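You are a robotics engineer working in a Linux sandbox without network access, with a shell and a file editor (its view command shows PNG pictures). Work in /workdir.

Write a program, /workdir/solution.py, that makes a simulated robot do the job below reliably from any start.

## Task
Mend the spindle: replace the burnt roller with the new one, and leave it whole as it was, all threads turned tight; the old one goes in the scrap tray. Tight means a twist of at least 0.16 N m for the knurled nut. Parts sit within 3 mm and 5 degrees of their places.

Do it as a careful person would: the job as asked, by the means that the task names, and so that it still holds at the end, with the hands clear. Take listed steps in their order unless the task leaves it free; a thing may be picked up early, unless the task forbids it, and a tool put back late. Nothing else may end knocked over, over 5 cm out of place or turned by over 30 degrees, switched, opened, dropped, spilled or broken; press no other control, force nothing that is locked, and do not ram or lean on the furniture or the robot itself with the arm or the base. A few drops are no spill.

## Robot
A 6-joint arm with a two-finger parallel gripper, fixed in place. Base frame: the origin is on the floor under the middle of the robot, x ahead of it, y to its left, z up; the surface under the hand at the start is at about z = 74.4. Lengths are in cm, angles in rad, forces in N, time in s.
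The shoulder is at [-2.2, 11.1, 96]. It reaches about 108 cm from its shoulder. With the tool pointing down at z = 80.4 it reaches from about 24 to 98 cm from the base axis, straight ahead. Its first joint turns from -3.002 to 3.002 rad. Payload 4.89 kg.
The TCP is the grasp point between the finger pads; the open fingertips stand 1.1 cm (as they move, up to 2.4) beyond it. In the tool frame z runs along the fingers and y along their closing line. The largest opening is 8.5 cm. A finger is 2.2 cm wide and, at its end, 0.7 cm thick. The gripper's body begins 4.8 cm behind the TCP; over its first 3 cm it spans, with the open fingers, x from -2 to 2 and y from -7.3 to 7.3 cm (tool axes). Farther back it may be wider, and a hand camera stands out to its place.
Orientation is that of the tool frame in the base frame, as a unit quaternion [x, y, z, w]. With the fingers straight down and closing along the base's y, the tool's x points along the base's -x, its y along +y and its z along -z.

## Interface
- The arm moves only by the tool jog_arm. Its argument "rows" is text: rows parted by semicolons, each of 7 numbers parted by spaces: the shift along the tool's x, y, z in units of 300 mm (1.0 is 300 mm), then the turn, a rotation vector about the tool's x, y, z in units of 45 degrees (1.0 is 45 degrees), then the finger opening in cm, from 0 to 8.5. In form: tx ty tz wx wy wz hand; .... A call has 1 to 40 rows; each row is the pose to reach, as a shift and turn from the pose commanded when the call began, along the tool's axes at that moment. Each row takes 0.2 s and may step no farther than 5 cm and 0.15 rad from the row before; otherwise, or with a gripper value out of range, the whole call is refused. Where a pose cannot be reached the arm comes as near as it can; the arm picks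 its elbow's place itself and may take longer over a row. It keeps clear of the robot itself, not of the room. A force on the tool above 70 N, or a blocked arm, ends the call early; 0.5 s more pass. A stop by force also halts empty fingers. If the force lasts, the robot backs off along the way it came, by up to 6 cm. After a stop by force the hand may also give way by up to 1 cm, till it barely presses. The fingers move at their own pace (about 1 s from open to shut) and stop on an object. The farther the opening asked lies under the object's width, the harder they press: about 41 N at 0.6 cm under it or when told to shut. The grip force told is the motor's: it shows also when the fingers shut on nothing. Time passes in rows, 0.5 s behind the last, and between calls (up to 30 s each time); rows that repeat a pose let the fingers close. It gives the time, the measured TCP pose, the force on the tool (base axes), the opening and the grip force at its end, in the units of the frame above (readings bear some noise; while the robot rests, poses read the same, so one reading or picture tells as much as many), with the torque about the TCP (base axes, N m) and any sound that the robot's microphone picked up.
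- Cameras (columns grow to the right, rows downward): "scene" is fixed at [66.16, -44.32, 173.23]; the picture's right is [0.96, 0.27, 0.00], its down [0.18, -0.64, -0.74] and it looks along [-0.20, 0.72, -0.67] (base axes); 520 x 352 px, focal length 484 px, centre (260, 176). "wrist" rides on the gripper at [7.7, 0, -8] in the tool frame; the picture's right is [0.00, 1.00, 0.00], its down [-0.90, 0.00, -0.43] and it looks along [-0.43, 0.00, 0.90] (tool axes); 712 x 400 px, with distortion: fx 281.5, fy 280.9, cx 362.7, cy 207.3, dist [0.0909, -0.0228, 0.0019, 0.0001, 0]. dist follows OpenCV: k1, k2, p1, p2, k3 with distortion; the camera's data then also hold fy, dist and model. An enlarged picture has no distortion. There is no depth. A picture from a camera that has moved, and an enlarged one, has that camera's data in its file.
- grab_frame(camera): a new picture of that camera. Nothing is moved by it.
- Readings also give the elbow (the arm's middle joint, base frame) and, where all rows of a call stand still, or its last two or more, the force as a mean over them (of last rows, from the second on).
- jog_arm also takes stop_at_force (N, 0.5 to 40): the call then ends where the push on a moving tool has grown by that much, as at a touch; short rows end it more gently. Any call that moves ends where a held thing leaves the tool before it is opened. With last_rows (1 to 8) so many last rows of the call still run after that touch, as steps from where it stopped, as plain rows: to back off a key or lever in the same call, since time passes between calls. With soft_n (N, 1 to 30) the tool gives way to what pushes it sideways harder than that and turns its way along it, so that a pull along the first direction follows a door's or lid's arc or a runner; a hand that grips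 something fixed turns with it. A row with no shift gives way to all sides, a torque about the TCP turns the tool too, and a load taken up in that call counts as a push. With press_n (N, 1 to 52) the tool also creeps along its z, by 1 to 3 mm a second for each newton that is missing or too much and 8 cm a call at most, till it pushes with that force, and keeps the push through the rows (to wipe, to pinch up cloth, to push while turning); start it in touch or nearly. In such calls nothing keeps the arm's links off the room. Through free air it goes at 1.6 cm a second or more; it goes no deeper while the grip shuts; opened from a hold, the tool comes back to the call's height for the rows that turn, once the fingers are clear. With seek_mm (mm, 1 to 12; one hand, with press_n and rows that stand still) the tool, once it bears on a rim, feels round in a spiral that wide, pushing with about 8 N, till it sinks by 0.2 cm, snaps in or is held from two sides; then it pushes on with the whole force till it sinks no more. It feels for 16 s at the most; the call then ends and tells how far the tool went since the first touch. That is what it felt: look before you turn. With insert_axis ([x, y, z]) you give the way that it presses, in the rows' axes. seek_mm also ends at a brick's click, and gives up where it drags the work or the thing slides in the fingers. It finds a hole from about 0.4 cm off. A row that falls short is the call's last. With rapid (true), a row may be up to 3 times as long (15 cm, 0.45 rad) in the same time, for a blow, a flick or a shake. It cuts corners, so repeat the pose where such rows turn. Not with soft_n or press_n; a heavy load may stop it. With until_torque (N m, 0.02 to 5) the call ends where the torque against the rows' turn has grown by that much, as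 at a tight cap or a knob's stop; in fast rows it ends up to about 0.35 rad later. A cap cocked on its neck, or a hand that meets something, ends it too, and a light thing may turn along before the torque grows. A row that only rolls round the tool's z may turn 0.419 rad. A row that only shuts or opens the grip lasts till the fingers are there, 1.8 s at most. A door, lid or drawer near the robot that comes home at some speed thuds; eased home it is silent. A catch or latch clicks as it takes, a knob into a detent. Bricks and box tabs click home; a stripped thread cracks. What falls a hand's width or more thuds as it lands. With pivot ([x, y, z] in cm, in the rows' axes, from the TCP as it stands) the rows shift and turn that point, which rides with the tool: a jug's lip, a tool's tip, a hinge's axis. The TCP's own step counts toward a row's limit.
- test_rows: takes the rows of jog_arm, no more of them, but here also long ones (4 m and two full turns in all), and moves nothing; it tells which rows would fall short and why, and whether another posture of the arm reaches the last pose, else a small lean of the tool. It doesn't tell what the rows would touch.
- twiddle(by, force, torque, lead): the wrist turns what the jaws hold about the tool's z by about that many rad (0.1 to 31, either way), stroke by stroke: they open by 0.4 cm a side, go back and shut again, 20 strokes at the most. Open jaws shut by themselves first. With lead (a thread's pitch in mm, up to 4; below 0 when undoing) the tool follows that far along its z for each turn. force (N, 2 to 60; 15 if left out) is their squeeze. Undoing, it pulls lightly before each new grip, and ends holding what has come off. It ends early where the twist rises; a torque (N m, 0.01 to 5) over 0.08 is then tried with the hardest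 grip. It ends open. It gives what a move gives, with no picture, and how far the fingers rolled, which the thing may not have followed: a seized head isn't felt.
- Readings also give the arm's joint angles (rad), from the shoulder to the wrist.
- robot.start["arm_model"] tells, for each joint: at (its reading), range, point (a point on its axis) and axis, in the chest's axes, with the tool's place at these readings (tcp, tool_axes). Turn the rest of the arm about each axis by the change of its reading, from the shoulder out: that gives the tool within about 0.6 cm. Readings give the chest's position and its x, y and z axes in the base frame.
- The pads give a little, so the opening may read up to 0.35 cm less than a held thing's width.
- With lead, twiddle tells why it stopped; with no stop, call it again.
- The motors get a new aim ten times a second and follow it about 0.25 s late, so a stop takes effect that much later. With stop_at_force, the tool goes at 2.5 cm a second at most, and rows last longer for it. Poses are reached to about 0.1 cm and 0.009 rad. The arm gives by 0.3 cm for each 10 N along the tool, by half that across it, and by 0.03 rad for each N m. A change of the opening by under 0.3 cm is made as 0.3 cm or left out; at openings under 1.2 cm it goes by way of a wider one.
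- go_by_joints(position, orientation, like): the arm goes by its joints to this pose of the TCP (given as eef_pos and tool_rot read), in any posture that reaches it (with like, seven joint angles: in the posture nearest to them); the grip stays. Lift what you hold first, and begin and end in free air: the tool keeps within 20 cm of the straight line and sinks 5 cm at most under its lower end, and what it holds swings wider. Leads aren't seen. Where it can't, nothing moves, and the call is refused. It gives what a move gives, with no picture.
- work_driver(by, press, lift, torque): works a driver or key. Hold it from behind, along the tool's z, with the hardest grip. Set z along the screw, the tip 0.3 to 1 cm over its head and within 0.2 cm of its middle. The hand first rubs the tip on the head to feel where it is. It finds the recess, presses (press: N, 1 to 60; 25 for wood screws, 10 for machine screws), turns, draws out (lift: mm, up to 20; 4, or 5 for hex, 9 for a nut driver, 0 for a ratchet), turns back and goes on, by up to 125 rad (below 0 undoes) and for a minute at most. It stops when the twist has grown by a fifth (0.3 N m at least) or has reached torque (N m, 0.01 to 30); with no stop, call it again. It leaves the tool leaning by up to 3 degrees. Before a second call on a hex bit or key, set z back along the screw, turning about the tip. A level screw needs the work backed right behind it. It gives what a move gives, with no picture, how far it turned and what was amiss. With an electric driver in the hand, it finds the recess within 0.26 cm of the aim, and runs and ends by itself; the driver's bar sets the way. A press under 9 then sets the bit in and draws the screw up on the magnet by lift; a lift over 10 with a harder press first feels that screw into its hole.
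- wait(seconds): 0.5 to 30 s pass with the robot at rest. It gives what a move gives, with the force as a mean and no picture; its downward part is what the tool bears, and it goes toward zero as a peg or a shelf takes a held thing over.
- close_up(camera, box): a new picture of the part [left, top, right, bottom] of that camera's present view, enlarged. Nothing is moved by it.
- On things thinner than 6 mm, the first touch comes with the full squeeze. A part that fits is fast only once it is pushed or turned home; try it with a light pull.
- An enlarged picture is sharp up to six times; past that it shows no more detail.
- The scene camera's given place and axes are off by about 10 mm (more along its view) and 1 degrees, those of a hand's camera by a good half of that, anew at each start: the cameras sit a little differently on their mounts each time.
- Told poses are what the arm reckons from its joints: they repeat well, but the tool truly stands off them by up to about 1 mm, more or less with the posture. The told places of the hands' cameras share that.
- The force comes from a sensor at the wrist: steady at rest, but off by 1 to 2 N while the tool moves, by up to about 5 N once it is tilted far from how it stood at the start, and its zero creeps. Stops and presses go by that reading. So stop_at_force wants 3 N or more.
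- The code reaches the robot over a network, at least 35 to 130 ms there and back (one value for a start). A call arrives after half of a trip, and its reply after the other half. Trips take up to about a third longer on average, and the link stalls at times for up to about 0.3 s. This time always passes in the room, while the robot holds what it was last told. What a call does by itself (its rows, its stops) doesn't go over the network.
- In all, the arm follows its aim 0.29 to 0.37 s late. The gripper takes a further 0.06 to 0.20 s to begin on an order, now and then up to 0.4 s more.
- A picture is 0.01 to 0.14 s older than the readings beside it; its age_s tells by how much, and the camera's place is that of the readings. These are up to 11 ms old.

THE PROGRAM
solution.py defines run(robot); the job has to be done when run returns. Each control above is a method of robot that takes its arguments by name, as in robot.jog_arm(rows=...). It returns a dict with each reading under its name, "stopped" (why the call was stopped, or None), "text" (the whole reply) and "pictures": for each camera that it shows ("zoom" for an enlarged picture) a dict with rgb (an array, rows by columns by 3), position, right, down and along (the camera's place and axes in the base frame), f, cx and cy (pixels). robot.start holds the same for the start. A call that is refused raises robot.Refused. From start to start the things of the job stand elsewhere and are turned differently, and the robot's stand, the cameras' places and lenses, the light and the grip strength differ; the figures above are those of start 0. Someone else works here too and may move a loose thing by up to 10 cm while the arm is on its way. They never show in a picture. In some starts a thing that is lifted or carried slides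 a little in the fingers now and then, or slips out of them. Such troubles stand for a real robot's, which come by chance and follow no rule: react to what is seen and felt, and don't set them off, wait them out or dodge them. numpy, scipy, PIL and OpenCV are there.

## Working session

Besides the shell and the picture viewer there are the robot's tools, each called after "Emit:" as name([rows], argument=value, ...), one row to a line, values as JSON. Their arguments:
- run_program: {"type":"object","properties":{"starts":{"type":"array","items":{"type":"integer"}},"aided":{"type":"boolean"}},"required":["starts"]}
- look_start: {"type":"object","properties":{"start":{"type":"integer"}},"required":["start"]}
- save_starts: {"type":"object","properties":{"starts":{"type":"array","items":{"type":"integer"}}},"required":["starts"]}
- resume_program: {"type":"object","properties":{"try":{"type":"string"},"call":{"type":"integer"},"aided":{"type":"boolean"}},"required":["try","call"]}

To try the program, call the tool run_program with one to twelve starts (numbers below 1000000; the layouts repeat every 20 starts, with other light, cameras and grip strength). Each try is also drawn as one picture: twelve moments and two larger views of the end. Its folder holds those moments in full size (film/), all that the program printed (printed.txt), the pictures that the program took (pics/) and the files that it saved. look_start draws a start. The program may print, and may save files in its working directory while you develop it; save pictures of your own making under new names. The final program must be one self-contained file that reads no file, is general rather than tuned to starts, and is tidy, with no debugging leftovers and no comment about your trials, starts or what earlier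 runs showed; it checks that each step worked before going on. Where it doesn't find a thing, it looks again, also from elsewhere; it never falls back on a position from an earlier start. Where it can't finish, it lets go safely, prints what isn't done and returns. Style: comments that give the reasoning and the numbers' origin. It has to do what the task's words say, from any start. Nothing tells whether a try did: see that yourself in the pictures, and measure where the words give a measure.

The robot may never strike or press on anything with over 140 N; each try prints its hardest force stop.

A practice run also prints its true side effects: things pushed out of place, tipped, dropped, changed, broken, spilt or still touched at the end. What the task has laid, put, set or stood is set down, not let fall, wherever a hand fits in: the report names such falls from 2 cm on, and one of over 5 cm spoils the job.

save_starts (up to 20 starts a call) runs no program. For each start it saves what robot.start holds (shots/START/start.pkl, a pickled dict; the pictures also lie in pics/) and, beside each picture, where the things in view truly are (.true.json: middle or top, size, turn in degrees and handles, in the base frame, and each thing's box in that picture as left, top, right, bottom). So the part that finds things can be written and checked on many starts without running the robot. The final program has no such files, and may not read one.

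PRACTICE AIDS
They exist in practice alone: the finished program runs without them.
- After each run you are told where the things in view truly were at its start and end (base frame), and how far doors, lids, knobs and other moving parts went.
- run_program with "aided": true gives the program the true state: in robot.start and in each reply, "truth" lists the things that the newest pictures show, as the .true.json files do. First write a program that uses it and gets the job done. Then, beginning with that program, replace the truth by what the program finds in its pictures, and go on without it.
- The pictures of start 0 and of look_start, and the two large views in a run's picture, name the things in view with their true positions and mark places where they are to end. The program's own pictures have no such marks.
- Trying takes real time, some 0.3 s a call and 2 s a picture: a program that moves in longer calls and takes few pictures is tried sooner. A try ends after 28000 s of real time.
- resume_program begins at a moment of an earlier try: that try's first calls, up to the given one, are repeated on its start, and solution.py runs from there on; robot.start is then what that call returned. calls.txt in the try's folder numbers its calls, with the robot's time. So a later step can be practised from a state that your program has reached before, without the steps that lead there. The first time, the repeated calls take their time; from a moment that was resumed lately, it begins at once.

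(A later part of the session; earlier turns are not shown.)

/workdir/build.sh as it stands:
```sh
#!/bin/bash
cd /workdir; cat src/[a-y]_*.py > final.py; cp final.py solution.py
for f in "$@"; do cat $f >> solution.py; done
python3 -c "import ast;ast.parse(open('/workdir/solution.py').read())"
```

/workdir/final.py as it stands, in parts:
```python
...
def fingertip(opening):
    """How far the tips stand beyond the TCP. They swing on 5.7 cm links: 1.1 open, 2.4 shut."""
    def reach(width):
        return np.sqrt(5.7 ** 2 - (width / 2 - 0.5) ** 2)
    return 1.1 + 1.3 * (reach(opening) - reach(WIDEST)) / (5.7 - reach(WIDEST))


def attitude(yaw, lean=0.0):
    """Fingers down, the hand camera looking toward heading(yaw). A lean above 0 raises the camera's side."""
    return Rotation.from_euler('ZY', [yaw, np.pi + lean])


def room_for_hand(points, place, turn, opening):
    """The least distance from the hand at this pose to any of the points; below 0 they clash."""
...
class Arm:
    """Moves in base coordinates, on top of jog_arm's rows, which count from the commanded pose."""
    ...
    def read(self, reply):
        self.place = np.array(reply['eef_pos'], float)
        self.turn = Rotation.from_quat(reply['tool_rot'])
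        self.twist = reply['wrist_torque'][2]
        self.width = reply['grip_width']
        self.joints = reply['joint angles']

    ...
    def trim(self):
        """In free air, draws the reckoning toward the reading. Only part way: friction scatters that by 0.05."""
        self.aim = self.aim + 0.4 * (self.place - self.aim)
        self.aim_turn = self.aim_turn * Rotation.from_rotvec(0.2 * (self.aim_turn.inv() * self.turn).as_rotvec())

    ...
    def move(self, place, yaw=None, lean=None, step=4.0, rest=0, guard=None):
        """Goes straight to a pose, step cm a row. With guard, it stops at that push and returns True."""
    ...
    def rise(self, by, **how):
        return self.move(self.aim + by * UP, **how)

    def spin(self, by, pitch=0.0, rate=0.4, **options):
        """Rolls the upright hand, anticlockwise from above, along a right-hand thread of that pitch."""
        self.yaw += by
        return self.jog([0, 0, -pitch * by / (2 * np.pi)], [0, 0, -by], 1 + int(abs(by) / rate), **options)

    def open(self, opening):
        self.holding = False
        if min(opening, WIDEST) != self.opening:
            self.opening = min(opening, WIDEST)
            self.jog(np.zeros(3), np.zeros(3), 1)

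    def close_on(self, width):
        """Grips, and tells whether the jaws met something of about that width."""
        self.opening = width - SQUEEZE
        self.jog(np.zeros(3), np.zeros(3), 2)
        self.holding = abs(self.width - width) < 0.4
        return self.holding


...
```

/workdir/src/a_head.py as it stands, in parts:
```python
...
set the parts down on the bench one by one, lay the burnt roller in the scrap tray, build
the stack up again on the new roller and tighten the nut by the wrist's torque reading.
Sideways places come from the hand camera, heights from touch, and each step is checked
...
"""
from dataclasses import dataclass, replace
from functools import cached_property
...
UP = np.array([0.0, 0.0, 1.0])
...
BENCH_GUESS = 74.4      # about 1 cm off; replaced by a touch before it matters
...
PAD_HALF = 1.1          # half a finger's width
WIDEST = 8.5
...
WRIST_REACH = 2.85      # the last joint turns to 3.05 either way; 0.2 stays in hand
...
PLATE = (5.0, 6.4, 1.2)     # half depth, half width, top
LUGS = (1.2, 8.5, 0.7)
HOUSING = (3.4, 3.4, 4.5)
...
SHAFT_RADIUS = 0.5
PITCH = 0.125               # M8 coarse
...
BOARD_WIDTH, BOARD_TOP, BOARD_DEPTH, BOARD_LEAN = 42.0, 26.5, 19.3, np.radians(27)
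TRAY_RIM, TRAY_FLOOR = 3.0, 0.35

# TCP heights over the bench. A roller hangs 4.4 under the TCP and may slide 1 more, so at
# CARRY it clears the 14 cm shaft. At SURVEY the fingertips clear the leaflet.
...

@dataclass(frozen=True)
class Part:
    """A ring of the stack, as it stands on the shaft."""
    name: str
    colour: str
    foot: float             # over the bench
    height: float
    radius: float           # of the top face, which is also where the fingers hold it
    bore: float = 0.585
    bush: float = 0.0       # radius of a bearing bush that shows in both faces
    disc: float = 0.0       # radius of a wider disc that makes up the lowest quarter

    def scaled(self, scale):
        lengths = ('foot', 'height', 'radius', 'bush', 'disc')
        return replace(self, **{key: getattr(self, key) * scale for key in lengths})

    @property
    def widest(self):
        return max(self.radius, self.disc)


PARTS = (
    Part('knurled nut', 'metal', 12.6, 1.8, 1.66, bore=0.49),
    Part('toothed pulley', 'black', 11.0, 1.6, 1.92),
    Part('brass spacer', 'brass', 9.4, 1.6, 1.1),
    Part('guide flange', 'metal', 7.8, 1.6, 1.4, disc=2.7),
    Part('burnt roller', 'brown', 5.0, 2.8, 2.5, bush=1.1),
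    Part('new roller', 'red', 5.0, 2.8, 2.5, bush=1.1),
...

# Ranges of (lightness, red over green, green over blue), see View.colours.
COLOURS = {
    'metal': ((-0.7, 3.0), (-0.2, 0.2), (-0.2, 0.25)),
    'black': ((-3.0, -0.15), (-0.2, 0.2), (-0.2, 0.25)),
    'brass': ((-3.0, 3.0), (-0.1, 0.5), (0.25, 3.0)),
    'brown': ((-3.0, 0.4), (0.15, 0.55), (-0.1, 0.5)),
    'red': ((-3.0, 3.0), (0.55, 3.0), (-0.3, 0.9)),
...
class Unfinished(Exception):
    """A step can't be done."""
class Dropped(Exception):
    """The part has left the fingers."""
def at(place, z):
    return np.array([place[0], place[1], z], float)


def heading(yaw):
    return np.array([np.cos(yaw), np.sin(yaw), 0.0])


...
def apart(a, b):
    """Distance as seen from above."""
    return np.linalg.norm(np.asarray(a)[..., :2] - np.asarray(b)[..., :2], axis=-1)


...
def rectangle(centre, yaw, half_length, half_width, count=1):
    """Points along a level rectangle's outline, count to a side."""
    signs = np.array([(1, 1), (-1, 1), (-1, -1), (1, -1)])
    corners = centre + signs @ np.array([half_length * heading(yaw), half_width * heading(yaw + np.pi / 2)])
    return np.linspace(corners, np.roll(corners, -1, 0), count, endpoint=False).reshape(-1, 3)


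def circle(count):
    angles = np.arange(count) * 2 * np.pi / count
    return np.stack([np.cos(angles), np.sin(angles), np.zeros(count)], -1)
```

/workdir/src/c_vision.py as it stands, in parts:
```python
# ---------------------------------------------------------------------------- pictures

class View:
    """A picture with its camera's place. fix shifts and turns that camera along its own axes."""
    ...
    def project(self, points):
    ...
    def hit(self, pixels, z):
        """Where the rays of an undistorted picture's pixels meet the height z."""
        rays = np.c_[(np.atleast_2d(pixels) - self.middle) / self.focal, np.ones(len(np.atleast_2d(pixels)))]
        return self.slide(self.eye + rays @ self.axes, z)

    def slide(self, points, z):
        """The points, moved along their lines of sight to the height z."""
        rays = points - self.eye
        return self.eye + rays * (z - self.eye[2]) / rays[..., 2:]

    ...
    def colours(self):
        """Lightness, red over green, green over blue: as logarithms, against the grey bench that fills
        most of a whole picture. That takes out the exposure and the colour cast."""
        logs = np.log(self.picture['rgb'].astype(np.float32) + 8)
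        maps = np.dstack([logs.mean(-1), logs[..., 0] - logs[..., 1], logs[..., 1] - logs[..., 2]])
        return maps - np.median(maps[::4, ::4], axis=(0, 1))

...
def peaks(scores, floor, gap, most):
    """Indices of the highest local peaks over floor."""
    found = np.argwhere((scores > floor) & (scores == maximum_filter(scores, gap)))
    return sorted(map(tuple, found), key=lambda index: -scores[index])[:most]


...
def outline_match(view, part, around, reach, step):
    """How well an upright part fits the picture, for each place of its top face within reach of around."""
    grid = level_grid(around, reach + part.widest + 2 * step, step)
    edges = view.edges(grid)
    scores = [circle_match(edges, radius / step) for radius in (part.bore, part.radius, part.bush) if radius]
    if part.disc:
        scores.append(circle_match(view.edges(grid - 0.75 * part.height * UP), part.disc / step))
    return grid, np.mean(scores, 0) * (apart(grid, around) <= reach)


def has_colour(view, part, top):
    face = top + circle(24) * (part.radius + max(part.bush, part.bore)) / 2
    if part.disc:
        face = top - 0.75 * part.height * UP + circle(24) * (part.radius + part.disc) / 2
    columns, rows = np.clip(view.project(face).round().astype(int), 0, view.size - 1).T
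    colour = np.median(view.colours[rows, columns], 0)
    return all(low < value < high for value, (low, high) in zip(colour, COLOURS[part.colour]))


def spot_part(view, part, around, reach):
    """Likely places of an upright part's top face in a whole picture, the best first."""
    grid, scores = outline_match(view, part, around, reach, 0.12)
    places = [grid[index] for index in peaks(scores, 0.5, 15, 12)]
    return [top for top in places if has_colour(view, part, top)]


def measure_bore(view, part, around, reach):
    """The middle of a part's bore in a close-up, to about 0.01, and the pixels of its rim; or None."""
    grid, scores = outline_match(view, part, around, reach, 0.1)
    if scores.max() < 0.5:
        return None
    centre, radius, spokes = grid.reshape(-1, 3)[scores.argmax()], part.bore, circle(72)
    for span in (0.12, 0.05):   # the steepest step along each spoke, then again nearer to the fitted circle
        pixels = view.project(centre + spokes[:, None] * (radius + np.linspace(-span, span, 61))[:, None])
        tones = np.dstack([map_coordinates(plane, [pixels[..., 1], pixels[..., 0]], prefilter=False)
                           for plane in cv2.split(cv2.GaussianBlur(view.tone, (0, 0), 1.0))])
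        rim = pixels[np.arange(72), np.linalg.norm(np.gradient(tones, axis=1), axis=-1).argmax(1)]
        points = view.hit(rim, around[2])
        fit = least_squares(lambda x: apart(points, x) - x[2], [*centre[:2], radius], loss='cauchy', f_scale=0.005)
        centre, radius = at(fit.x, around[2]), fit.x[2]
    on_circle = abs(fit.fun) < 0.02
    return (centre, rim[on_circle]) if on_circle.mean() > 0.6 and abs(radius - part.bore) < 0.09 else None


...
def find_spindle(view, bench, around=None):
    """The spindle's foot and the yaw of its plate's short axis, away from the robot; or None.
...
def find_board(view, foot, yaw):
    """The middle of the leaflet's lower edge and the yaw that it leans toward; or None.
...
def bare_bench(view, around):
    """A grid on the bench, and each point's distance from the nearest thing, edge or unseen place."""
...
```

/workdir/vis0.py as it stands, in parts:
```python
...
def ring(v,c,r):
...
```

```bash
cd /workdir && python3 - <<'E'
p='/workdir/src/c_vision.py'; s=open(p).read()
s=s.replace("    return grid, np.mean(scores, 0) * (apart(grid, around) <= reach)",
"    # All the parts have a bore, so that alone mustn't count for much: hence a product.\n    scores = np.maximum(scores, 0)\n    return grid, np.sqrt(scores[0] * scores[1:].mean(0)) * (apart(grid, around) <= reach)")
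a=s.index("def has_colour("); b=s.index("def measure_bore(")
s=s[:a]+'''def has_colour(view, part, top):
    inner, outer = max(part.bush, part.bore), part.radius
    if part.disc:
        inner, outer, top = part.radius, part.disc, top - 0.75 * part.height * UP
    face = top + circle(24) * np.linspace(inner + 0.2, outer - 0.2, 3)[:, None, None]
    columns, rows = np.clip(view.project(face).round().astype(int), 0, view.size - 1).T
    low, high = np.transpose(COLOURS[part.colour])
    return ((view.colours[rows, columns] > low) & (view.colours[rows, columns] < high)).all(-1).mean() > 0.7


def spot_part(view, part, around, reach):
    """Likely places of an upright part's top face in a whole picture, as (score, place)."""
    grid, scores = outline_match(view, part, around, reach, 0.12)
    return [(scores[index], grid[index]) for index in peaks(scores, 0.5, 15, 12) if has_colour(view, part, grid[index])]


'''+s[b:]
s=s.replace("    if scores.max() < 0.5:","    if scores.max() < 0.3:")
s+='''class HandCamera:
    """Takes the hand camera's pictures, corrected for how it really sits on its mount."""

    def __init__(self, robot, arm):
        self.robot, self.arm = robot, arm
        self.first = View(robot.start['pictures']['wrist'])
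        self.offset = arm.turn.inv().apply(self.first.eye - arm.place)
        self.axes = arm.turn.inv().apply(self.first.axes)
        self.fix = np.zeros(6)

    def frame(self):
        return View(self.robot.grab_frame(camera='wrist')['pictures']['wrist'], self.fix)

    def close_up(self, point, radius):
        pose = dict(zip(('right', 'down', 'along'), self.arm.turn.apply(self.axes)),
                    position=self.arm.place + self.arm.turn.apply(self.offset))
        pixels = View({**self.first.picture, **pose}, self.fix).project(point + circle(12) * radius)
        box = np.r_[np.clip(pixels.min(0), 0, self.first.size - 40), np.clip(pixels.max(0), 40, self.first.size)]
        return View(self.robot.close_up(camera='wrist', box=box.astype(int).tolist())['pictures']['zoom'], self.fix)

    def calibrate(self, sightings, top):
        """Finds the mount's error that makes all sightings (picture, rim pixels) of a bore at the height
        of top agree. Returns the bore's middle and how far the worst sighting then lies from it."""
        def circles(fix):
            fits = []
            for picture, rim in sightings:
                points = View(picture, fix).hit(rim, top[2])[:, :2]
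                x, y, rest = np.linalg.lstsq(np.c_[2 * points, np.ones(len(rim))], (points ** 2).sum(1), rcond=None)[0]
                fits.append((x, y, np.sqrt(rest + x * x + y * y)))
            return np.array(fits)

        def misfit(fix):    # each term over what is to be expected of it; the mount's is from its description
            fits = circles(fix)
            return np.r_[((fits - fits.mean(0)) / (0.02, 0.02, 0.006)).ravel(), fix[:3] / 0.6, fix[3:] / 0.01]

        self.fix = least_squares(misfit, self.fix, x_scale=[1, 1, 1, 0.02, 0.02, 0.02]).x
        fits = circles(self.fix)
        return at(fits.mean(0), top[2]), apart(fits, fits.mean(0)).max()


'''
open(p,'w').write(s)
p='/workdir/src/a_head.py'; s=open(p).read()
s=s.replace('''    disc: float = 0.0       # radius of a wider disc that makes up the lowest quarter
''','''    disc: float = 0.0       # radius of a wider disc that makes up the lowest quarter
    lean: float = 0.0       # of the hand that holds it on the shaft
''')
s=s.replace('''        return max(self.radius, self.disc)
''','''        return max(self.radius, self.disc)

    @property
    def width(self):
        return 2 * self.radius
''')
s=s.replace("PARTS = (","""# An upright hand would meet the shaft's end with its palm before the fingers had a fair hold of a
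# roller. At 25 degrees the shaft passes 3.2 beside the palm's middle, and the palm ends at 2.
PARTS = (""").replace("bush=1.1),","bush=1.1, lean=0.44),")
a=s.index("# TCP heights over"); b=s.index("@dataclass")
s=s[:a]+'''# TCP heights over the bench. A part hangs 3 under the TCP and may slide 1 more, so at CARRY
# it clears the 14 cm shaft. At SURVEY the fingertips clear the leaflet.
CARRY, LOOK, SURVEY = 20.0, 26.0, 33.0

TOUCH = 4.0             # twice what the force reading is off by while the tool moves
TIGHT = 0.25            # the 0.16 asked for, and half as much again for the reading's noise and drift
TRIES = 6               # for any one step


'''+s[b:]
open(p,'w').write(s)
E
cat > src/d_job.py <<'E'
# ---------------------------------------------------------------------------- the work place

class Bench:
    """What is known of the work place, and the ways to look at it and to get about over it."""

    def __init__(self, robot):
        self.robot = robot
        self.arm = Arm(robot)
        self.camera = HandCamera(robot, self.arm)
        self.z, self.scale = BENCH_GUESS, 1.0
        self.axis = self.yaw = None     # the spindle's foot, and the way from the robot across it
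        self.board = self.tray = None
        self.parts = PARTS
        self.loose = {}                 # for each part that lies about, where its top face was last seen

    def travel(self, place, yaw=None, lean=0.0, height=CARRY):
        """Goes straight up, and then across to that height over place."""
        arm, yaw = self.arm, self.yaw if yaw is None else yaw
        level = self.z + CARRY
        way = np.linspace([*arm.aim[:2], arm.yaw, arm.lean], [*place[:2], yaw, lean], 9)
        if self.board and min(room_for_hand(self.board_points(), at(pose, level - 2), attitude(*pose[2:]), arm.opening)
                              for pose in way) < 1:
            level = self.z + SURVEY
        if arm.aim[2] < level - 0.5:
            arm.move(at(arm.aim, level), step=3)
        arm.move(at(place, max(level, self.z + height)), yaw, lean, step=3, rest=1)
        arm.trim()

    def beside(self, behind, left=0.0):
        """A point on the bench, counted from the spindle, and kept well within the arm's reach of 24 to 98."""
        place = self.axis + behind * heading(self.yaw) + left * heading(self.yaw + np.pi / 2)
        return at(place * np.clip(apart(place, UP), 35, 90) / apart(place, UP), self.z)

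    def feel(self, place, high, low, opening=1.4):
        """The height between high and low at which the fingertips meet something; or None.
        At the usual opening they pass the shaft with 0.2 to spare and land on any ring."""
        arm, tip = self.arm, fingertip(opening)
        if apart(arm.aim, place) > 0.5 or arm.lean:
            self.travel(place)
        arm.move(at(place, high + tip), step=2)
        arm.open(opening)
        arm.trim()
        for step in (0.3, 0.1):     # the second, slow touch also shows that the first was a real one
            if not arm.move(at(place, low + tip), step=step, guard=TOUCH):
                arm.move(at(place, high + tip), step=2)
                return None
            height = arm.place[2] - tip
            arm.rise(0.4)
        return height

    def survey(self):
        """Finds the spindle to about 1 cm, and the leaflet behind it."""
        def wide_views():
            yield View(self.robot.start['pictures']['scene'])
            for bearing in np.arctan2(self.arm.aim[1], self.arm.aim[0]) + np.array([0, -0.7, 0.7, -1.4]):
                self.travel(55 * heading(bearing), bearing, height=SURVEY + 5)
                yield self.camera.frame()
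                yield View(self.robot.grab_frame(camera='scene')['pictures']['scene'])

        for wide in wide_views():
            found = find_spindle(wide, self.z)
            if found:
                self.travel(*found, height=SURVEY)
                view = self.camera.frame()
                found = find_spindle(view, self.z, around=found[0])
            if found:
                self.axis, self.yaw = found
                self.board = find_board(view, *found)
                return
        raise Unfinished("the spindle can't be found")

    def measure(self):
        """Gauges the bench and the spindle's size, then calibrates the camera and finds the shaft's axis."""
        arm = self.arm
        bench = self.feel(self.bare_spot(), self.z + 3.5, self.z - 3.5)
        top = bench and self.feel(self.axis, bench + 17, bench + 12)
        if top is None:
            raise Unfinished("the bench or the nut isn't where it was seen")
        self.z = bench
        self.rescale((top - bench - 0.15) / (PARTS[0].foot + PARTS[0].height))  # the nut may be 0 to 0.3 loose
        nut, top = self.parts[0], at(self.axis, top)
        arm.open(nut.width + 2.5)
        # Far and near, to both sides, and turned round: that tells the mount's shift from its turn.
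        sightings, scatter = [], np.inf
        for behind, left, up, turn in ((0, 0, 12, 0), (0, 6, 6, 0), (0, -6, 6, 0), (5, 0, 6, 0), (0, 0, 4, 0),
                                       (0, 0, 4, 2.1), (0, 0, 4, -2.1), (0, 0, 1.2, 0)):
            place = top + behind * heading(self.yaw) + left * heading(self.yaw + np.pi / 2) + up * UP
            arm.spin((arm.joints[0] + turn if turn else self.yaw) - arm.yaw)
            arm.move(place, step=3, rest=1)
            view = self.camera.close_up(top, nut.radius + 1.8)
            bore = measure_bore(view, nut, top, 1.8)
            if bore:
                sightings.append((view.picture, bore[1]))
                top, scatter = self.camera.calibrate(sightings, top)
        if len(sightings) < 6 or scatter > 0.12:
            raise Unfinished("the nut's bore can't be made out")
        self.axis = at(top, self.z)
        arm.open(WIDEST)
        self.travel(self.beside(4), height=SURVEY)
        self.board = find_board(self.camera.frame(), self.axis, self.yaw) or self.board

    def rescale(self, scale):
        self.scale, self.parts = scale, [part.scaled(scale) for part in PARTS]

    def board_points(self):
        middle, yaw = self.board
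        up_the_board = BOARD_TOP * (UP + np.tan(BOARD_LEAN) * heading(yaw))
        ridge = np.r_[np.linspace(0 * UP, up_the_board, 20), np.linspace(up_the_board, BOARD_DEPTH * heading(yaw), 20)]
        along = np.linspace(-0.5, 0.5, 30)[:, None, None] * BOARD_WIDTH * heading(yaw + np.pi / 2)
        return (at(middle, self.z) + ridge + along).reshape(-1, 3)

    def obstacles(self, but):
        """Points on everything that the hand has to keep clear of."""
        points = [self.axis + z * UP + circle(6) * SHAFT_RADIUS for z in np.arange(5, 15.5) * self.scale]
        for depth, width, top in np.multiply((PLATE, LUGS, HOUSING), self.scale):
            points.append(rectangle(self.axis + top * UP, self.yaw, depth, width, 16))
        for part in self.parts:
            top = self.loose.get(part.name, self.axis + (part.foot + part.height) * UP)
            if part.name != but.name:
                points += [top + circle(16) * part.radius, top - 0.75 * part.height * UP + circle(16) * part.widest]
        if self.tray:
            points.append(rectangle(*self.tray, 20))
        if self.board:
            points.append(self.board_points())
        return np.concatenate(points)

    def screened(self, view, point):
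        """Whether what shows at that point is really on the spindle, or drawn on the leaflet."""
        sight = view.slide(point, self.z + np.arange(0, BOARD_TOP, 0.25)[:, None])
        heights = sight[:, 2] - self.z
        if ((apart(sight, self.axis) < 1.5) & (heights < 16)).any():
            return True
        if not self.board:
            return False
        behind, along, _ = Rotation.from_euler('z', -self.board[1]).apply(sight - self.board[0]).T
        return ((behind > heights * np.tan(BOARD_LEAN)) & (abs(along) < BOARD_WIDTH / 2 + 2)).any()

    def take_stock(self):
        """Notes where the tray and the loose parts are in a new picture. Returns the names of those seen."""
        view = self.camera.frame()
        matches = [(score, part.name, top) for part in self.parts if part.name in self.loose
                   for score, top in spot_part(view, part, at(self.arm.place, self.z + part.height), 28)
                   if not self.screened(view, top)]
        seen = {}
        for _, name, top in sorted(matches, key=lambda match: -match[0]):
            if name not in seen and all(apart(top, other) > 1.5 for other in seen.values()):
                seen[name] = view.slide(top, top[2] + self.floor_at(top) - self.z)
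        self.loose.update(seen)
        return seen

    def in_tray(self, place):
        return bool(self.tray) and within(place, *self.tray)

    def floor_at(self, place):
        if within(place, self.axis, self.yaw, *np.multiply(PLATE[:2], self.scale)):
            return self.z + PLATE[2] * self.scale
        return self.z + TRAY_FLOOR * self.in_tray(place)

    def look_round(self, first, height):
        """Takes the hand from lookout to lookout, beginning over the place first."""
        if first is not None:
            self.travel(first, height=height)
            yield
        for behind, left in ((-14, 0), (4, 0), (-3, 22), (-22, 22), (-32, 0), (-22, -22), (-3, -22)):
            self.travel(self.beside(behind, left), height=max(height, LOOK))
            yield

    def find(self, part):
        """The middle of a loose part's top face."""
        known = self.loose.setdefault(part.name, self.beside(-8))
        for _ in self.look_round(known, CARRY):
            self.arm.open(WIDEST)
            if part.name in self.take_stock():
                return self.loose[part.name]
        raise Unfinished(f"the {part.name} can't be found")

    def find_tray(self):
        """Locates the tray from right above it, where it shows whole."""
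        for _ in self.look_round(self.tray and self.tray[0], SURVEY):
            for _ in range(3):
                tray = find_tray(self.camera.frame(), at(self.arm.place, self.z))
                if not tray:
                    break
                self.tray = tray
                if apart(tray[0], self.arm.place) < 4:
                    return
                self.travel(tray[0], height=SURVEY)
        raise Unfinished("the scrap tray can't be found")

    def bare_spot(self):
        """A place on the bench with room for the open hand round it, near the spindle but not under the
        hand when that works there."""
        for _ in self.look_round(self.beside(-17), CARRY):
            grid, room = bare_bench(self.camera.frame(), at(self.arm.place, self.z))
            distance = apart(grid, self.axis)
            usable = (room > 5.5) & (distance > 16) & (distance < 32) & ((grid - self.axis) @ heading(self.yaw) < 0)
            if usable.any():
                merit = np.minimum(room, 7.5) - 0.25 * distance - 0.05 * apart(grid, self.arm.place)
                return grid[usable][merit[usable].argmax()]
        raise Unfinished('there is no free place on the bench')


# ---------------------------------------------------------------------------- the job

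class Job(Bench):
    """The repair itself."""

    def __init__(self, robot):
        super().__init__(robot)
        self.held = self.hang = None    # the part in the hand, and the middle of its top face in tool axes
        self.shaft_top = None
        self.to_do = ['take the burnt roller off', 'fit the new roller', 'put the other rings back',
                      'tighten the nut', 'leave the burnt roller in the scrap tray']

    def mend(self):
        self.survey()
        self.measure()
        self.find(self.parts[-1])   # nothing is taken apart unless the spare and the tray are there
        self.find_tray()
        self.take_off(self.parts[0])
        self.gauge_shaft()
        nut, *rings, burnt, new = self.parts
        for part in (*rings, burnt):
            self.take_off(part)
        self.to_do.pop(0)
        for group in ([new], rings[::-1], [nut]):
            for part in group:
                self.put_on(part)
            self.to_do.pop(0)
        self.check_scrap(burnt)
        self.to_do.pop(0)

    def gauge_shaft(self):
        """With the nut off, the pulley's top gives the exact scale, and the shaft's end can be felt."""
        top = self.on_shaft(self.parts[1])
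        self.shaft_top = top and self.feel(self.axis, top + 3, top + 0.5, opening=0.0)
        if self.shaft_top is None:
            raise Unfinished("the pulley or the shaft's end can't be felt")
        self.rescale((top - self.z) / (PARTS[1].foot + PARTS[1].height))

    def on_shaft(self, part):
        """The height of the part's top face if it is uppermost on the shaft, or None."""
        return self.feel(self.axis, self.z + 14.4 * self.scale + 2, self.z + part.foot + part.height - 0.4)

    # -- holding

    def grip_place(self, part, top, yaw, lean):
        """The TCP's place for the deepest hold: the lowest corner of the tips 0.3 over what is below."""
        below = part.height * (0.75 if part.disc else 1)
        tips = top - (min(below - 0.3, 0.8 * below) - PAD_HALF * abs(np.sin(lean))) * UP
        return tips - attitude(yaw, lean).apply([0, 0, fingertip(part.width)])

    def roomiest(self, part, top, leans):
        """The yaw and the lean that leave the open hand most room at a part."""
        points = self.obstacles(but=part)
        for lean in leans:
            # Leaning toward the robot would bring the wrist's elbow down to the spindle's height.
            turns = np.arange(-10, 11) * (0.17 if lean else 0.25)
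            yaws = np.arctan2(top[1], top[0]) + turns
            rooms = np.array([room_for_hand(points, self.grip_place(part, top, yaw, lean), attitude(yaw, lean),
                                            part.width + 1.5) for yaw in yaws])
            best = np.argmax(np.minimum(rooms, 1.5) - 0.2 * abs(yaws - self.yaw))
            if rooms[best] > 0.5:
                break
        return yaws[best], lean

    def sight(self, part, top, reach):
        bore = measure_bore(self.camera.close_up(top, part.widest + reach), part, top, reach)
        return bore[0] if bore else None

    def grip(self, part, top, yaw, lean):
        """Lowers the open hand round a part and grips it. Tells whether it is held."""
        arm, place = self.arm, self.grip_place(part, top, yaw, lean)
        arm.open(part.width + 1.5)
        arm.move(place + part.height * UP, yaw, lean, step=1.5)
        arm.trim()
        if not arm.move(place, step=0.4, guard=TOUCH + 2) and arm.close_on(part.width):
            self.held, self.hang = part, arm.turn.inv().apply(top - arm.place)
            return True
        arm.open(part.width + 1.5)
        return False

    def pick(self, part):
        """Takes a loose part up. It may be moved meanwhile, so it is looked at again from close by."""
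        arm = self.arm
        for _ in range(TRIES):
            top = self.find(part)
            yaw, lean = self.roomiest(part, top, (part.lean, 0.0))
            place = self.grip_place(part, top, yaw, lean)
            self.travel(place, yaw, lean)
            arm.move(place + 4 * UP, step=2, rest=1)    # still higher than the tray's rim or any part
            top = self.sight(part, top, 1.5)
            if top is None or not self.grip(part, top, yaw, lean):
                continue
            aimed, top = top, self.sight(part, top, 0.8)    # the jaws may have nudged it
            if top is not None and apart(top, aimed) < 0.3:
                self.hang = arm.turn.inv().apply(top - arm.place)
                return
            arm.open(part.width + 1.5)
        raise Unfinished(f"the {part.name} can't be picked up")

    def carrying(self, place, z):
        """The TCP's place that brings the held part's foot to the height z over place."""
        return at(place, z + self.held.height) - attitude(self.arm.yaw, self.arm.lean).apply(self.hang)

    def foot_height(self):
        return (self.arm.place + self.arm.turn.apply(self.hang))[2] - self.held.height

    def check_hold(self):
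        """Looks whether the part has slid down in the fingers, and allows for that.
        Tells whether it still sits well enough to go on."""
        arm, part = self.arm, self.held
        top = arm.place + arm.turn.apply(self.hang)
        view = self.camera.close_up(top, part.widest + 1.0)
        for slid in (0.0, 0.5, 1.0):
            bore = measure_bore(view, part, top - slid * UP, 0.5)
            if bore:
                sight = view.slide(bore[0], top[2] - np.arange(-0.2, 1.5, 0.01)[:, None])
                now = sight[apart(sight, top).argmin()]
                self.hang = arm.turn.inv().apply((now if now[2] < top[2] - 0.1 else sight[20]) - arm.place)
                return apart(now, top) < 0.15
        return False

    def set_down(self, place):
        """Lowers the held part until it stands, and lets go. Tells whether it did."""
        arm, part, floor = self.arm, self.held, self.floor_at(place)
        arm.move(self.carrying(place, floor + 4.5), step=2)
        landed = (arm.move(self.carrying(place, floor + 1.2), step=0.4, guard=TOUCH)
                  or arm.move(self.carrying(place, floor - 0.8), step=0.15, guard=TOUCH))
        if landed and self.foot_height() > floor + 0.9:     # either it has slid, or something is in the way
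            self.check_hold()
        if not landed or self.foot_height() > floor + 0.9:
            return False
        arm.open(part.width + 1.5)
        self.loose[part.name] = at(place, floor + part.height)
        return True

    def put_aside(self):
        """Stands the held part on the bench, or in the tray if it is the burnt roller."""
        part, lean = self.held, self.arm.lean
        for _ in range(TRIES):
            if part.name == BURNT:
                self.find_tray()
            place = self.tray[0] if part.name == BURNT else self.bare_spot()
            self.travel(place, *self.roomiest(part, at(place, self.floor_at(place) + part.height), [lean]))
            if self.set_down(place):
                return
        raise Unfinished(f"the {part.name} can't be set down")

    def after_drop(self, part):
        """Lets a fallen part come to rest. The search for it will begin under the hand."""
        self.loose[part.name] = at(self.arm.place, self.z + part.height)
        self.robot.wait(seconds=2)
        self.arm.open(part.width + 1.5)

    # -- taking apart

    def take_off(self, part):
        for _ in range(TRIES):
            try:
                top = self.on_shaft(part)
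                if top is None and part.name != BURNT:
                    self.find(part)     # it has fallen on the bench, where it may wait
                    return
                if top is None:
                    self.pick(part)
                elif not self.lift_off(part, top):
                    continue
                self.put_aside()
                return
            except Dropped:
                self.after_drop(part)
        raise Unfinished(f"the {part.name} doesn't come off")

    def lift_off(self, part, top):
        """Draws the uppermost part off the shaft. Tells whether it is in the hand."""
        arm, top = self.arm, at(self.axis, top)
        if part.lean:
            self.travel(self.grip_place(part, top, self.yaw, part.lean), lean=part.lean)
        if not self.grip(part, top, self.yaw, part.lean):
            return False
        if part.name == NUT:
            self.unscrew()
        # A ring that binds is let go and gripped anew, not forced.
        if arm.move(self.carrying(self.axis, self.z + 12.6 * self.scale + 2.5), step=0.5, guard=20):
            arm.open(part.width + 1.5)
            return False
        self.loose[part.name] = at(self.axis, self.z)
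        return True

    def regrip_nut(self, wrist):
        """Lets the nut go, winds the wrist to that angle and grips again."""
        arm = self.arm
        arm.open(self.held.width + 1.0)
        arm.spin(arm.joints[-1] - wrist)
        if not arm.close_on(self.held.width):
            raise Dropped()

    def nut_is_free(self):
        """A light pull tells whether the thread holds the nut. If it does, the hand goes back."""
        start = self.arm.aim
        if self.arm.rise(0.6, step=0.12, guard=TOUCH):
            self.arm.move(start)
            return False
        return True

    def unscrew(self):
        for _ in range(18):     # 18 strokes of 0.9 turns undo 2 cm, more than the nut is high
            self.regrip_nut(WRIST_REACH)
            self.arm.spin(2 * WRIST_REACH, PITCH)
            if self.nut_is_free():
                return
        self.arm.open(self.held.width + 1.0)
        raise Unfinished("the nut doesn't come undone")

    # -- putting together

    def put_on(self, part):
        """Fits a part, and feels that it sits at its height: the job allows 0.3."""
        top = None
        for _ in range(TRIES):
            try:
                if top is None:
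                    self.pick(part)
                    if not self.fit():
                        self.put_aside()
                        continue
                elif self.lift_off(part, top):      # it has stuck on the way down
                    self.put_aside()
            except Dropped:
                self.after_drop(part)
            top = self.on_shaft(part)
            if top is not None and top < self.z + part.foot + part.height + 0.2:
                del self.loose[part.name]
                return
        raise Unfinished(f"the {part.name} doesn't go on")

    def fit(self):
        """Puts the held part on the shaft and lets go; or tells that it failed, with the part lifted clear."""
        arm, part = self.arm, self.held
        if arm.lean != part.lean:   # it stood too cramped for the right hold
            return False
        self.travel(self.axis, lean=part.lean)
        arm.move(self.carrying(self.axis, self.shaft_top + 1.8), step=1, rest=1)
        arm.trim()
        if not self.check_hold():
            return False
        # The nut sinks 0.3 before its thread begins. A ring is on once it is past the shoulder where
        # the thread ends, just under the pulley's top.
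        goal = self.shaft_top - 0.15 if part.name == NUT else self.z + self.parts[0].foot - 0.5
        if self.lower_over_shaft(goal) and (part.name != NUT or self.screw_home()):
            arm.open(part.width + 1.5)
            return True
        arm.move(self.carrying(self.axis, self.shaft_top + 2), step=0.5, guard=20)
        return False

    def lower_over_shaft(self, goal):
        """Lowers the part as far as it goes. The bores have under 0.1 of play: where it catches above
        goal, it is lifted off and tried a little to the side, since dragging would tilt it."""
        arm, seat = self.arm, self.z + self.held.foot
        middle, lowest = self.axis, None
        offsets = np.r_[[0 * UP], 0.08 * circle(6), 0.16 * circle(9), 0.26 * circle(12)]
        count = 0
        while count < len(offsets):
            place = middle + offsets[count]
            arm.move(self.carrying(place, min(self.foot_height() + 0.3, self.shaft_top + 1.3)), step=0.3)
            landed = arm.move(self.carrying(place, seat - 0.5), step=0.2, guard=TOUCH)
            if landed and self.foot_height() < goal:
                return True
            if lowest is None or self.foot_height() < lowest - 0.5:     # past the shaft's end: search on from here
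                middle, lowest, count = place, self.foot_height(), 0
            count += 1
        return False

    def screw_home(self):
        """Runs the nut down its thread and tightens it. Tells whether the thread took it."""
        arm, seat = self.arm, self.z + self.held.foot
        arm.rise(-0.1)      # about 3 N, to start the thread
        arm.spin(arm.joints[-1] - WRIST_REACH, PITCH, until_torque=0.12)
        if self.nut_is_free():
            return False
        for _ in range(18):
            self.regrip_nut(-WRIST_REACH)
            # Slowly over the last turns, as a stop comes 0.3 s late.
            rate = 0.4 if self.foot_height() > seat + 0.35 else 0.15
            if arm.spin(-2 * WRIST_REACH, PITCH, rate, until_torque=0.12) and self.tighten():
                return True
        arm.open(self.held.width + 1.0)
        raise Unfinished("the nut doesn't get tight")

    def steady_twist(self):
        readings = []
        for _ in range(4):
            self.arm.spin(0.0)
            readings.append(self.arm.twist)
        return np.mean(readings)

    def tighten(self):
        """Turns the nut on in small steps until the twist is TIGHT. Tells whether it got there."""
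        arm = self.arm
        arm.open(self.held.width + 1.0)
        arm.spin(arm.joints[-1] + 1.0)
        zero = self.steady_twist()
        self.regrip_nut(-1.0)
        for _ in range(40):
            arm.spin(-0.03)
            if arm.twist - zero > TIGHT and self.steady_twist() - zero > TIGHT:
                return True
        return False

    # -- finishing

    def check_scrap(self, burnt):
        for _ in range(TRIES):
            self.find_tray()
            if self.in_tray(self.find(burnt)):
                return
            try:
                self.pick(burnt)
                self.put_aside()
            except Dropped:
                self.after_drop(burnt)
        raise Unfinished("the burnt roller doesn't stay in the tray")

    def withdraw(self):
        """Leaves the hand empty and high over the bench."""
        arm = self.arm
        with suppress(Dropped):
            if arm.holding:
                arm.move(at(arm.aim, self.z), step=0.4, guard=TOUCH)
                arm.open(self.held.width + 1.5)
        arm.move(at(arm.aim, max(arm.aim[2], self.z + SURVEY)), step=3)


def run(robot):
    job = Job(robot)
    try:
        job.mend()
        print('The spindle is mended, its nut is tight, and the burnt roller is in the scrap tray.')
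    except (Unfinished, robot.Refused) as trouble:
        print(f'Stopped, as {trouble}. Not done: {"; ".join(job.to_do)}.')
    with suppress(Unfinished, robot.Refused):
        job.withdraw()
E
python3 - <<'E'
p='/workdir/src/a_head.py'; s=open(p).read()
s=s.replace("from dataclasses","from contextlib import suppress\nfrom dataclasses")
s=s.replace("\n# Ranges of (light","NUT, BURNT = PARTS[0].name, PARTS[4].name\n\n# Ranges of (light")
s=s.replace('''def circle(count)''','''def within(place, centre, yaw, half_length, half_width):
    along, across, _ = abs(Rotation.from_euler('z', -yaw).apply(place - centre))
    return along < half_length and across < half_width


def circle(count)''')
open(p,'w').write(s)
E
cat > dev.py <<'E'


# ======== development logging (not part of the final program)
import pickle as _pk, traceback as _tb
np.set_printoptions(precision=2, suppress=True, linewidth=250)
_S = dict(n=0, t=0, truth={}, depth=0, pics=[], ev=[], job=None, torque=0)
def _fmt(x):
    if isinstance(x, Part): return x.name
    if isinstance(x, (float, np.floating)): return '%.2f' % x
    if isinstance(x, (tuple, list)): return '(' + ' '.join(map(_fmt, x)) + ')'
    if isinstance(x, dict): return '{' + ' '.join(k + _fmt(v) for k, v in x.items()) + '}'
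    return str(x)
class _Spy:
    def __init__(s, r): s.r = r; s.start = r.start; s.Refused = r.Refused; s.note(r.start)
    def note(s, r):
        for t in r.get('truth') or []:
            if 'centre' in t: _S['truth'][t['name']] = t
    def __getattr__(s, name):
        def call(**k):
            r = getattr(s.r, name)(**k); _S['n'] += 1; s.note(r)
            if 'eef_pos' in r:
                _S['t'] = r['time']
                extra = [l[:150] for l in r['text'].split('\n') if not l.startswith(('time', 'eef_pos', 'tool_rot', 'force:', 'wrist_torque', 'grip_', 'joint', 'elbow', 'chest', 'mean force'))]
                print('   .', _S['n'], r['time'], r['eef_pos'], 'q6', r['joint angles'][-1], 'F', r['force'], 'T', r['wrist_torque'], 'w', r['grip_width'], r['grip_force'], *extra)
            for key, p in (r.get('pictures') or {}).items():
                j = _S['job']
                _S['pics'].append(dict(n=_S['n'], key=key, pic={**p, 'rgb': cv2.imencode('.png', p['rgb'])[1]}, fix=j.camera.fix, truth=r.get('truth'), place=j.arm.place, quat=j.arm.turn.as_quat(), z=j.z, scale=j.scale, axis=j.axis, yaw=j.yaw, board=j.board, tray=j.tray, width=j.arm.width))
                print('   p', _S['n'], key)
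            return r
        return call
def _wrap(cls, name, show=True):
    f = getattr(cls, name, None)
    if f is None: return
    def g(self, *a, **k):
        print('#' + ' ' * _S['depth'], _S['n'], name, _fmt(a) if show else ''); _S['depth'] += 1
        n0 = _S['n']
        try: r = f(self, *a, **k)
        finally: _S['depth'] -= 1
        part = a[0] if a and isinstance(a[0], Part) else getattr(self, 'held', None)
        t = _S['truth'].get(part.name) if part else None
        if r is not None: print('#' + ' ' * _S['depth'], _S['n'], name, '->', _fmt(r), *(['TRUE', t['centre'], t['foot_top_z'], t['tilt']] if t and name in ('sight', 'find', 'on_shaft', 'check_hold') else []), *(['hang', self.hang] if name in ('check_hold', 'grip') else []))
        short = part.name.split()[0][:5] if part else ''
        if name in ('after_drop', 'stand_up', 'turn_over'): _S['ev'].append(f'{name}:{short}@{n0}')
        if r is False and name != 'nut_is_free' or (r is None and name == 'sight'): _S['ev'].append(f'no-{name}:{short}@{n0}')
        if name == 'lower_over_shaft' and _S['n'] - n0 > 4: _S['ev'].append(f'pecks{(_S["n"] - n0) // 2}:{short}@{n0}')
        if name == 'find' and _S['n'] - n0 > 6: _S['ev'].append(f'search{_S["n"] - n0}:{short}@{n0}')
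        if name == 'steady_twist': _S['torque'] = (r, _S['torque'] and _S['torque'][0])
        if name == 'calibrate': _S['scatter'] = r[1]
        return r
    setattr(cls, name, g)
for _n in 'survey measure feel take_stock find find_tray bare_spot gauge_shaft on_shaft roomiest sight grip pick check_hold set_down put_aside after_drop take_off lift_off nut_is_free unscrew put_on fit lower_over_shaft screw_home steady_twist tighten check_scrap rescale stand_up turn_over'.split(): _wrap(Job, _n)
_wrap(HandCamera, 'calibrate', False)
_init = Job.__init__
def _ji(self, robot): _S['job'] = self; _init(self, robot)
Job.__init__ = _ji
_run = run
def run(robot):
    try: _run(_Spy(robot))
    except Exception: print(_tb.format_exc()); _S['ev'].append('CRASH ' + _tb.format_exc()[-300:])
    j = _S['job']; _pk.dump(_S['pics'], open('data.pkl', 'wb'))
    print('# STATE', _fmt([j.z, j.scale, j.axis, j.yaw, j.board, j.tray, j.shaft_top]))
    print(' ' * 2000)
    print('SUMMARY calls', _S['n'], 't', _S['t'], 'todo', len(j.to_do), 'twist', _fmt(_S['torque']), 'scatter %.3f' % _S.get('scatter', -1), *_S['ev'])
E
./build.sh dev.py
```

```text
(no output)
```

Emit:
run_program(starts=[120], aided=true)

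```text
start 120: the program ran to its end; ended at 474 s after 271 calls; force stops 0; side effects: none; picture: runs/010_start120/film.png
truly, at the start (base frame, cm): new roller middle [37.4, 44.9, 75.7], turned 1.0 degrees; guide flange middle [47.7, 49.3, 82.5], turned -33.0 degrees; brass spacer middle [47.7, 49.3, 84.0], turned -33.0 degrees; toothed pulley middle [47.7, 49.3, 85.5], turned -33.0 degrees; knurled nut middle [47.7, 49.3, 87.4], turned -117.0 degrees; burnt roller middle [47.7, 49.3, 80.4], turned -33.0 degrees; scrap tray top [52.8, 31.8, 74.8], turned -53.0 degrees; scrap tray middle [52.8, 31.8, 75.9], turned -53.0 degrees
truly, at the end (base frame, cm): new roller middle [35.8, 38.0, 76.7], turned -11.0 degrees; guide flange middle [19.5, 47.9, 75.2], turned -36.0 degrees; brass spacer middle [40.4, 27.4, 75.2], turned -27.0 degrees; toothed pulley middle [28.0, 41.7, 75.2], turned -19.0 degrees; knurled nut middle [36.1, 34.7, 75.3], turned -74.0 degrees; burnt roller middle [52.8, 31.8, 76.1], turned -43.0 degrees; scrap tray top [52.8, 31.8, 74.8], turned -53.0 degrees; scrap tray middle [52.8, 31.8, 75.9], turned -53.0 degrees
t the other rings back; tighten the nut; leave the burnt roller in the scrap tray.
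   . 271 473.8 [36.16, 39.67, 107.42] q6 -0.524 F [-0.2, -0.5, -0.8] T [-0.03, -0.01, -0.01] w 8.5 0.0
# STATE (74.40 0.94 [47.67 49.22 74.4 ] 0.98 ([58.34 63.06 74.4 ] 0.76) ([52.76 31.78 77.4 ] 0.65 6.25 7.35) 87.48)
                                                                                                                                                                                                                                                                                                                                                                                                                                                                                                                                                                                                                                                                                                                                                                                                                                                                                                                                                                                                                                                                                                                                                                                                                                                                                                                                                                                                                                                                                                                                                                                                                                                                                                                                                                                                                                                                                                                                                                                                                                                                                
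SUMMARY calls 271 t 473.8 todo 4 twist 0 scatter 0.025 after_drop:tooth@134 after_drop:new@224 no-sight:new@239 no-sight:new@245 no-sight:new@251 no-sight:new@257 no-sight:new@263 no-sight:new@269
```

```bash
cd /workdir && cat > lg.sh <<'E'
#!/bin/bash
# lg.sh RUN from to [all]
awk -v a=$2 -v b=$3 -v all=$4 '{n=$2+0} (n>=a && n<=b && (all!="" || $1=="#")) || ($1!="#" && $1!="." && $1!="p" && NF>0)' runs/*$1/printed.txt | sed 's/: the force on the tool changed.*tool got//; s/  */ /g; s/, / /g' | cut -c1-230
E
chmod +x lg.sh; ./lg.sh 010_start120 0 240 | grep -v -e ' feel (' -e ' roomiest (' -e ' ()$' -e 'calibrate $' -e 'nut_is_free -> F'; ./lg.sh 010_start120 218 226 all
```

```text
# 4 bare_spot -> [36.08 34.68 74.4 ]
# 11 feel -> 74.40
# 18 feel -> 88.23
# 18 rescale (0.95)
# 22 calibrate -> ([47.19 48.8 88.23] 0.00)
# 25 calibrate -> ([47.11 48.57 88.23] 0.00)
# 28 calibrate -> ([47.02 48.56 88.23] 0.01)
# 31 calibrate -> ([46.99 48.56 88.23] 0.01)
# 34 calibrate -> ([47.01 48.57 88.23] 0.02)
# 37 calibrate -> ([47.67 49.24 88.23] 0.02)
# 40 calibrate -> ([47.68 49.23 88.23] 0.02)
# 43 calibrate -> ([47.67 49.22 88.23] 0.03)
# 47 find (new roller)
# 49 take_stock -> {new roller[37.36 44.85 77.06]}
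# 49 find -> [37.36 44.85 77.06] TRUE [37.4 44.9 75.7] [74.4 77.1] 0
# 53 take_off (knurled nut)
# 53 on_shaft (knurled nut)
# 60 feel -> 88.23
# 60 on_shaft -> 88.23 TRUE [47.7 49.3 87.4] [86.6 88.3] 0
# 60 lift_off (knurled nut 88.23)
# 60 grip (knurled nut [47.67 49.22 88.23] 0.98 0.00)
# 64 grip -> True hang [ 0.01 -0.01 1.02]
# 93 nut_is_free -> True
# 94 lift_off -> True
# 98 bare_spot -> [36. 34.81 74.4 ]
# 98 roomiest -> (1.02 0.00)
# 99 set_down ([36. 34.81 74.4 ])
# 103 set_down -> True
# 103 on_shaft (toothed pulley)
# 111 feel -> 86.25
# 111 on_shaft -> 86.25 TRUE [47.7 49.3 85.5] [84.8 86.3] 0
# 117 feel -> 87.48
# 117 rescale (0.94)
# 117 take_off (toothed pulley)
# 117 on_shaft (toothed pulley)
# 123 feel -> 86.23
# 123 on_shaft -> 86.23 TRUE [47.7 49.3 85.5] [84.8 86.3] 0
# 123 lift_off (toothed pulley 86.23)
# 123 grip (toothed pulley [47.67 49.22 86.23] 0.98 0.00)
# 127 grip -> True hang [0. 0.01 1.07]
# 128 lift_off -> True
# 131 bare_spot -> [27.95 41.55 74.4 ]
# 131 roomiest -> (0.98 0.00)
# 132 set_down ([27.95 41.55 74.4 ])
# 134 after_drop (toothed pulley)
# 136 on_shaft (toothed pulley)
# 142 find (toothed pulley)
# 146 take_stock -> {knurled nut[36. 34.93 76.1 ] new roller[37.44 44.89 77.04] toothed pulley[27.96 41.65 75.91]}
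# 146 find -> [27.96 41.65 75.91] TRUE [28.0 41.7 75.2] [74.4 75.9] 0
# 146 take_off (brass spacer)
# 146 on_shaft (brass spacer)
# 153 feel -> 84.73
# 153 on_shaft -> 84.73 TRUE [47.7 49.3 84.0] [83.3 84.8] 0
# 153 lift_off (brass spacer 84.73)
# 153 grip (brass spacer [47.67 49.22 84.73] 0.98 0.00)
# 157 grip -> True hang [0.05 0.02 1.15]
# 158 lift_off -> True
# 161 bare_spot -> [40.26 27.39 74.4 ]
# 161 roomiest -> (1.10 0.00)
# 162 set_down ([40.26 27.39 74.4 ])
# 166 set_down -> True
# 166 take_off (guide flange)
# 166 on_shaft (guide flange)
# 174 feel -> 83.23
# 174 on_shaft -> 83.23 TRUE [47.7 49.3 82.5] [81.8 83.3] 0
# 174 lift_off (guide flange 83.23)
# 174 grip (guide flange [47.67 49.22 83.23] 0.98 0.00)
# 178 grip -> True hang [0.01 0.02 1.52]
# 179 lift_off -> True
# 182 bare_spot -> [19.47 47.83 74.4 ]
# 182 roomiest -> (0.93 0.00)
# 183 set_down ([19.47 47.83 74.4 ])
# 187 set_down -> True
# 187 take_off (burnt roller)
# 187 on_shaft (burnt roller)
# 195 feel -> 81.72
# 195 on_shaft -> 81.72 TRUE [47.7 49.3 80.4] [79.1 81.8] 0
# 195 lift_off (burnt roller 81.72)
# 197 grip (burnt roller [47.67 49.22 81.72] 0.98 0.44)
# 201 grip -> True hang [0.7 0.03 0.68]
# 202 lift_off -> True
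# 205 roomiest -> (0.71 0.44)
# 206 set_down ([52.76 31.78 77.4 ])
# 210 set_down -> True
# 210 put_on (new roller)
# 210 pick (new roller)
# 210 find (new roller)
# 214 take_stock -> {new roller[37.39 44.89 77.04] knurled nut[36.07 34.93 76.1 ] burnt roller[52.72 31.79 77.39] toothed pulley[27.91 41.65 75.91] guide flange[19.51 47.89 75.91]}
# 214 find -> [37.39 44.89 77.04] TRUE [37.4 44.9 75.7] [74.4 77.1] 0
# 214 roomiest -> (1.22 0.44)
# 216 sight (new roller [37.39 44.89 77.04] 1.50)
# 217 sight -> [37.43 44.87 77.04] TRUE [37.4 44.9 75.7] [74.4 77.1] 0
# 217 grip (new roller [37.43 44.87 77.04] 1.22 0.44)
# 221 grip -> True hang [ 0.68 -0.01 0.67]
# 221 sight (new roller [37.43 44.87 77.04] 0.80)
# 222 sight -> [37.45 44.86 77.04] TRUE [37.4 44.9 75.7] [74.4 77.1] 0
# 224 after_drop (new roller)
# 226 on_shaft (new roller)
# 231 pick (new roller)
# 231 find (new roller)
# 235 take_stock -> {}
# 237 take_stock -> {burnt roller[52.78 31.8 77.39] brass spacer[40.37 27.48 75.91] toothed pulley[27.89 41.76 75.91] guide flange[19.49 48. 75.91] knurled nut[36.05 34.68 76.1 ] new roller[35.81 38.76 77.04]}
# 237 find -> [35.81 38.76 77.04] TRUE [35.8 38.0 76.7] [74.1 79.2] 29
# 237 roomiest -> (1.33 0.44)
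# 239 sight (new roller [35.81 38.76 77.04] 1.50)
# 240 find (new roller)
Stopped as the new roller can't be picked up. Not done: fit the new roller; put the other rings back; tighten the nut; leave the burnt roller in the scrap tray.
# STATE (74.40 0.94 [47.67 49.22 74.4 ] 0.98 ([58.34 63.06 74.4 ] 0.76) ([52.76 31.78 77.4 ] 0.65 6.25 7.35) 87.48)
SUMMARY calls 271 t 473.8 todo 4 twist 0 scatter 0.025 after_drop:tooth@134 after_drop:new@224 no-sight:new@239 no-sight:new@245 no-sight:new@251 no-sight:new@257 no-sight:new@263 no-sight:new@269
 . 218 386.8 [37.71 45.71 81.31] q6 -0.38 F [-0.2 -0.3 -0.5] T [-0.01 -0.01 0.0] w 6.23 0.1
 . 219 387.8 [37.73 45.7 79.93] q6 -0.38 F [0.3 -0.5 -0.6] T [0.02 0.06 -0.04] w 6.23 0.0
 . 220 389.9 [37.72 45.7 77.32] q6 -0.38 F [0.2 -0.3 -0.4] T [0.0 0.04 -0.02] w 6.23 0.0
 . 221 392.3 [37.74 45.72 77.35] q6 -0.382 F [0.4 -0.1 -0.4] T [-0.01 0.09 -0.04] w 4.64 40.2
# 221 grip -> True hang [ 0.68 -0.01 0.67]
# 221 sight (new roller [37.43 44.87 77.04] 0.80)
 p 222 zoom
# 222 sight -> [37.45 44.86 77.04] TRUE [37.4 44.9 75.7] [74.4 77.1] 0
# 222 fit ()
 . 223 394.4 [37.74 45.77 94.44] q6 -0.382 F [0.1 -0.4 -1.2] T [0.01 0.02 -0.03] w 4.64 39.7
 . 224 395.9 [47.58 49.15 94.39] q6 -0.257 F [-0.3 -0.2 -0.9] T [-0.04 0.0 0.01] w 3.92 0.0 heard: thud stopped in row 5: the held thing left the tool; the commanded pose is now the measured one
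# 224 after_drop (new roller)
 . 225 398.5 [47.59 49.15 94.39] q6 -0.257 F [-0.3 -0.6 -0.8] T [0.02 -0.01 -0.02] w 3.92 0.1
 . 226 400.3 [47.59 49.15 94.39] q6 -0.257 F [-0.1 -0.4 -0.9] T [-0.02 0.02 -0.02] w 6.23 0.1
# 226 on_shaft (new roller)
# 226 feel ([47.67 49.22 74.4 ] 89.95 81.34)
Stopped as the new roller can't be picked up. Not done: fit the new roller; put the other rings back; tighten the nut; leave the burnt roller in the scrap tray.
SUMMARY calls 271 t 473.8 todo 4 twist 0 scatter 0.025 after_drop:tooth@134 after_drop:new@224 no-sight:new@239 no-sight:new@245 no-sight:new@251 no-sight:new@257 no-sight:new@263 no-sight:new@269
```

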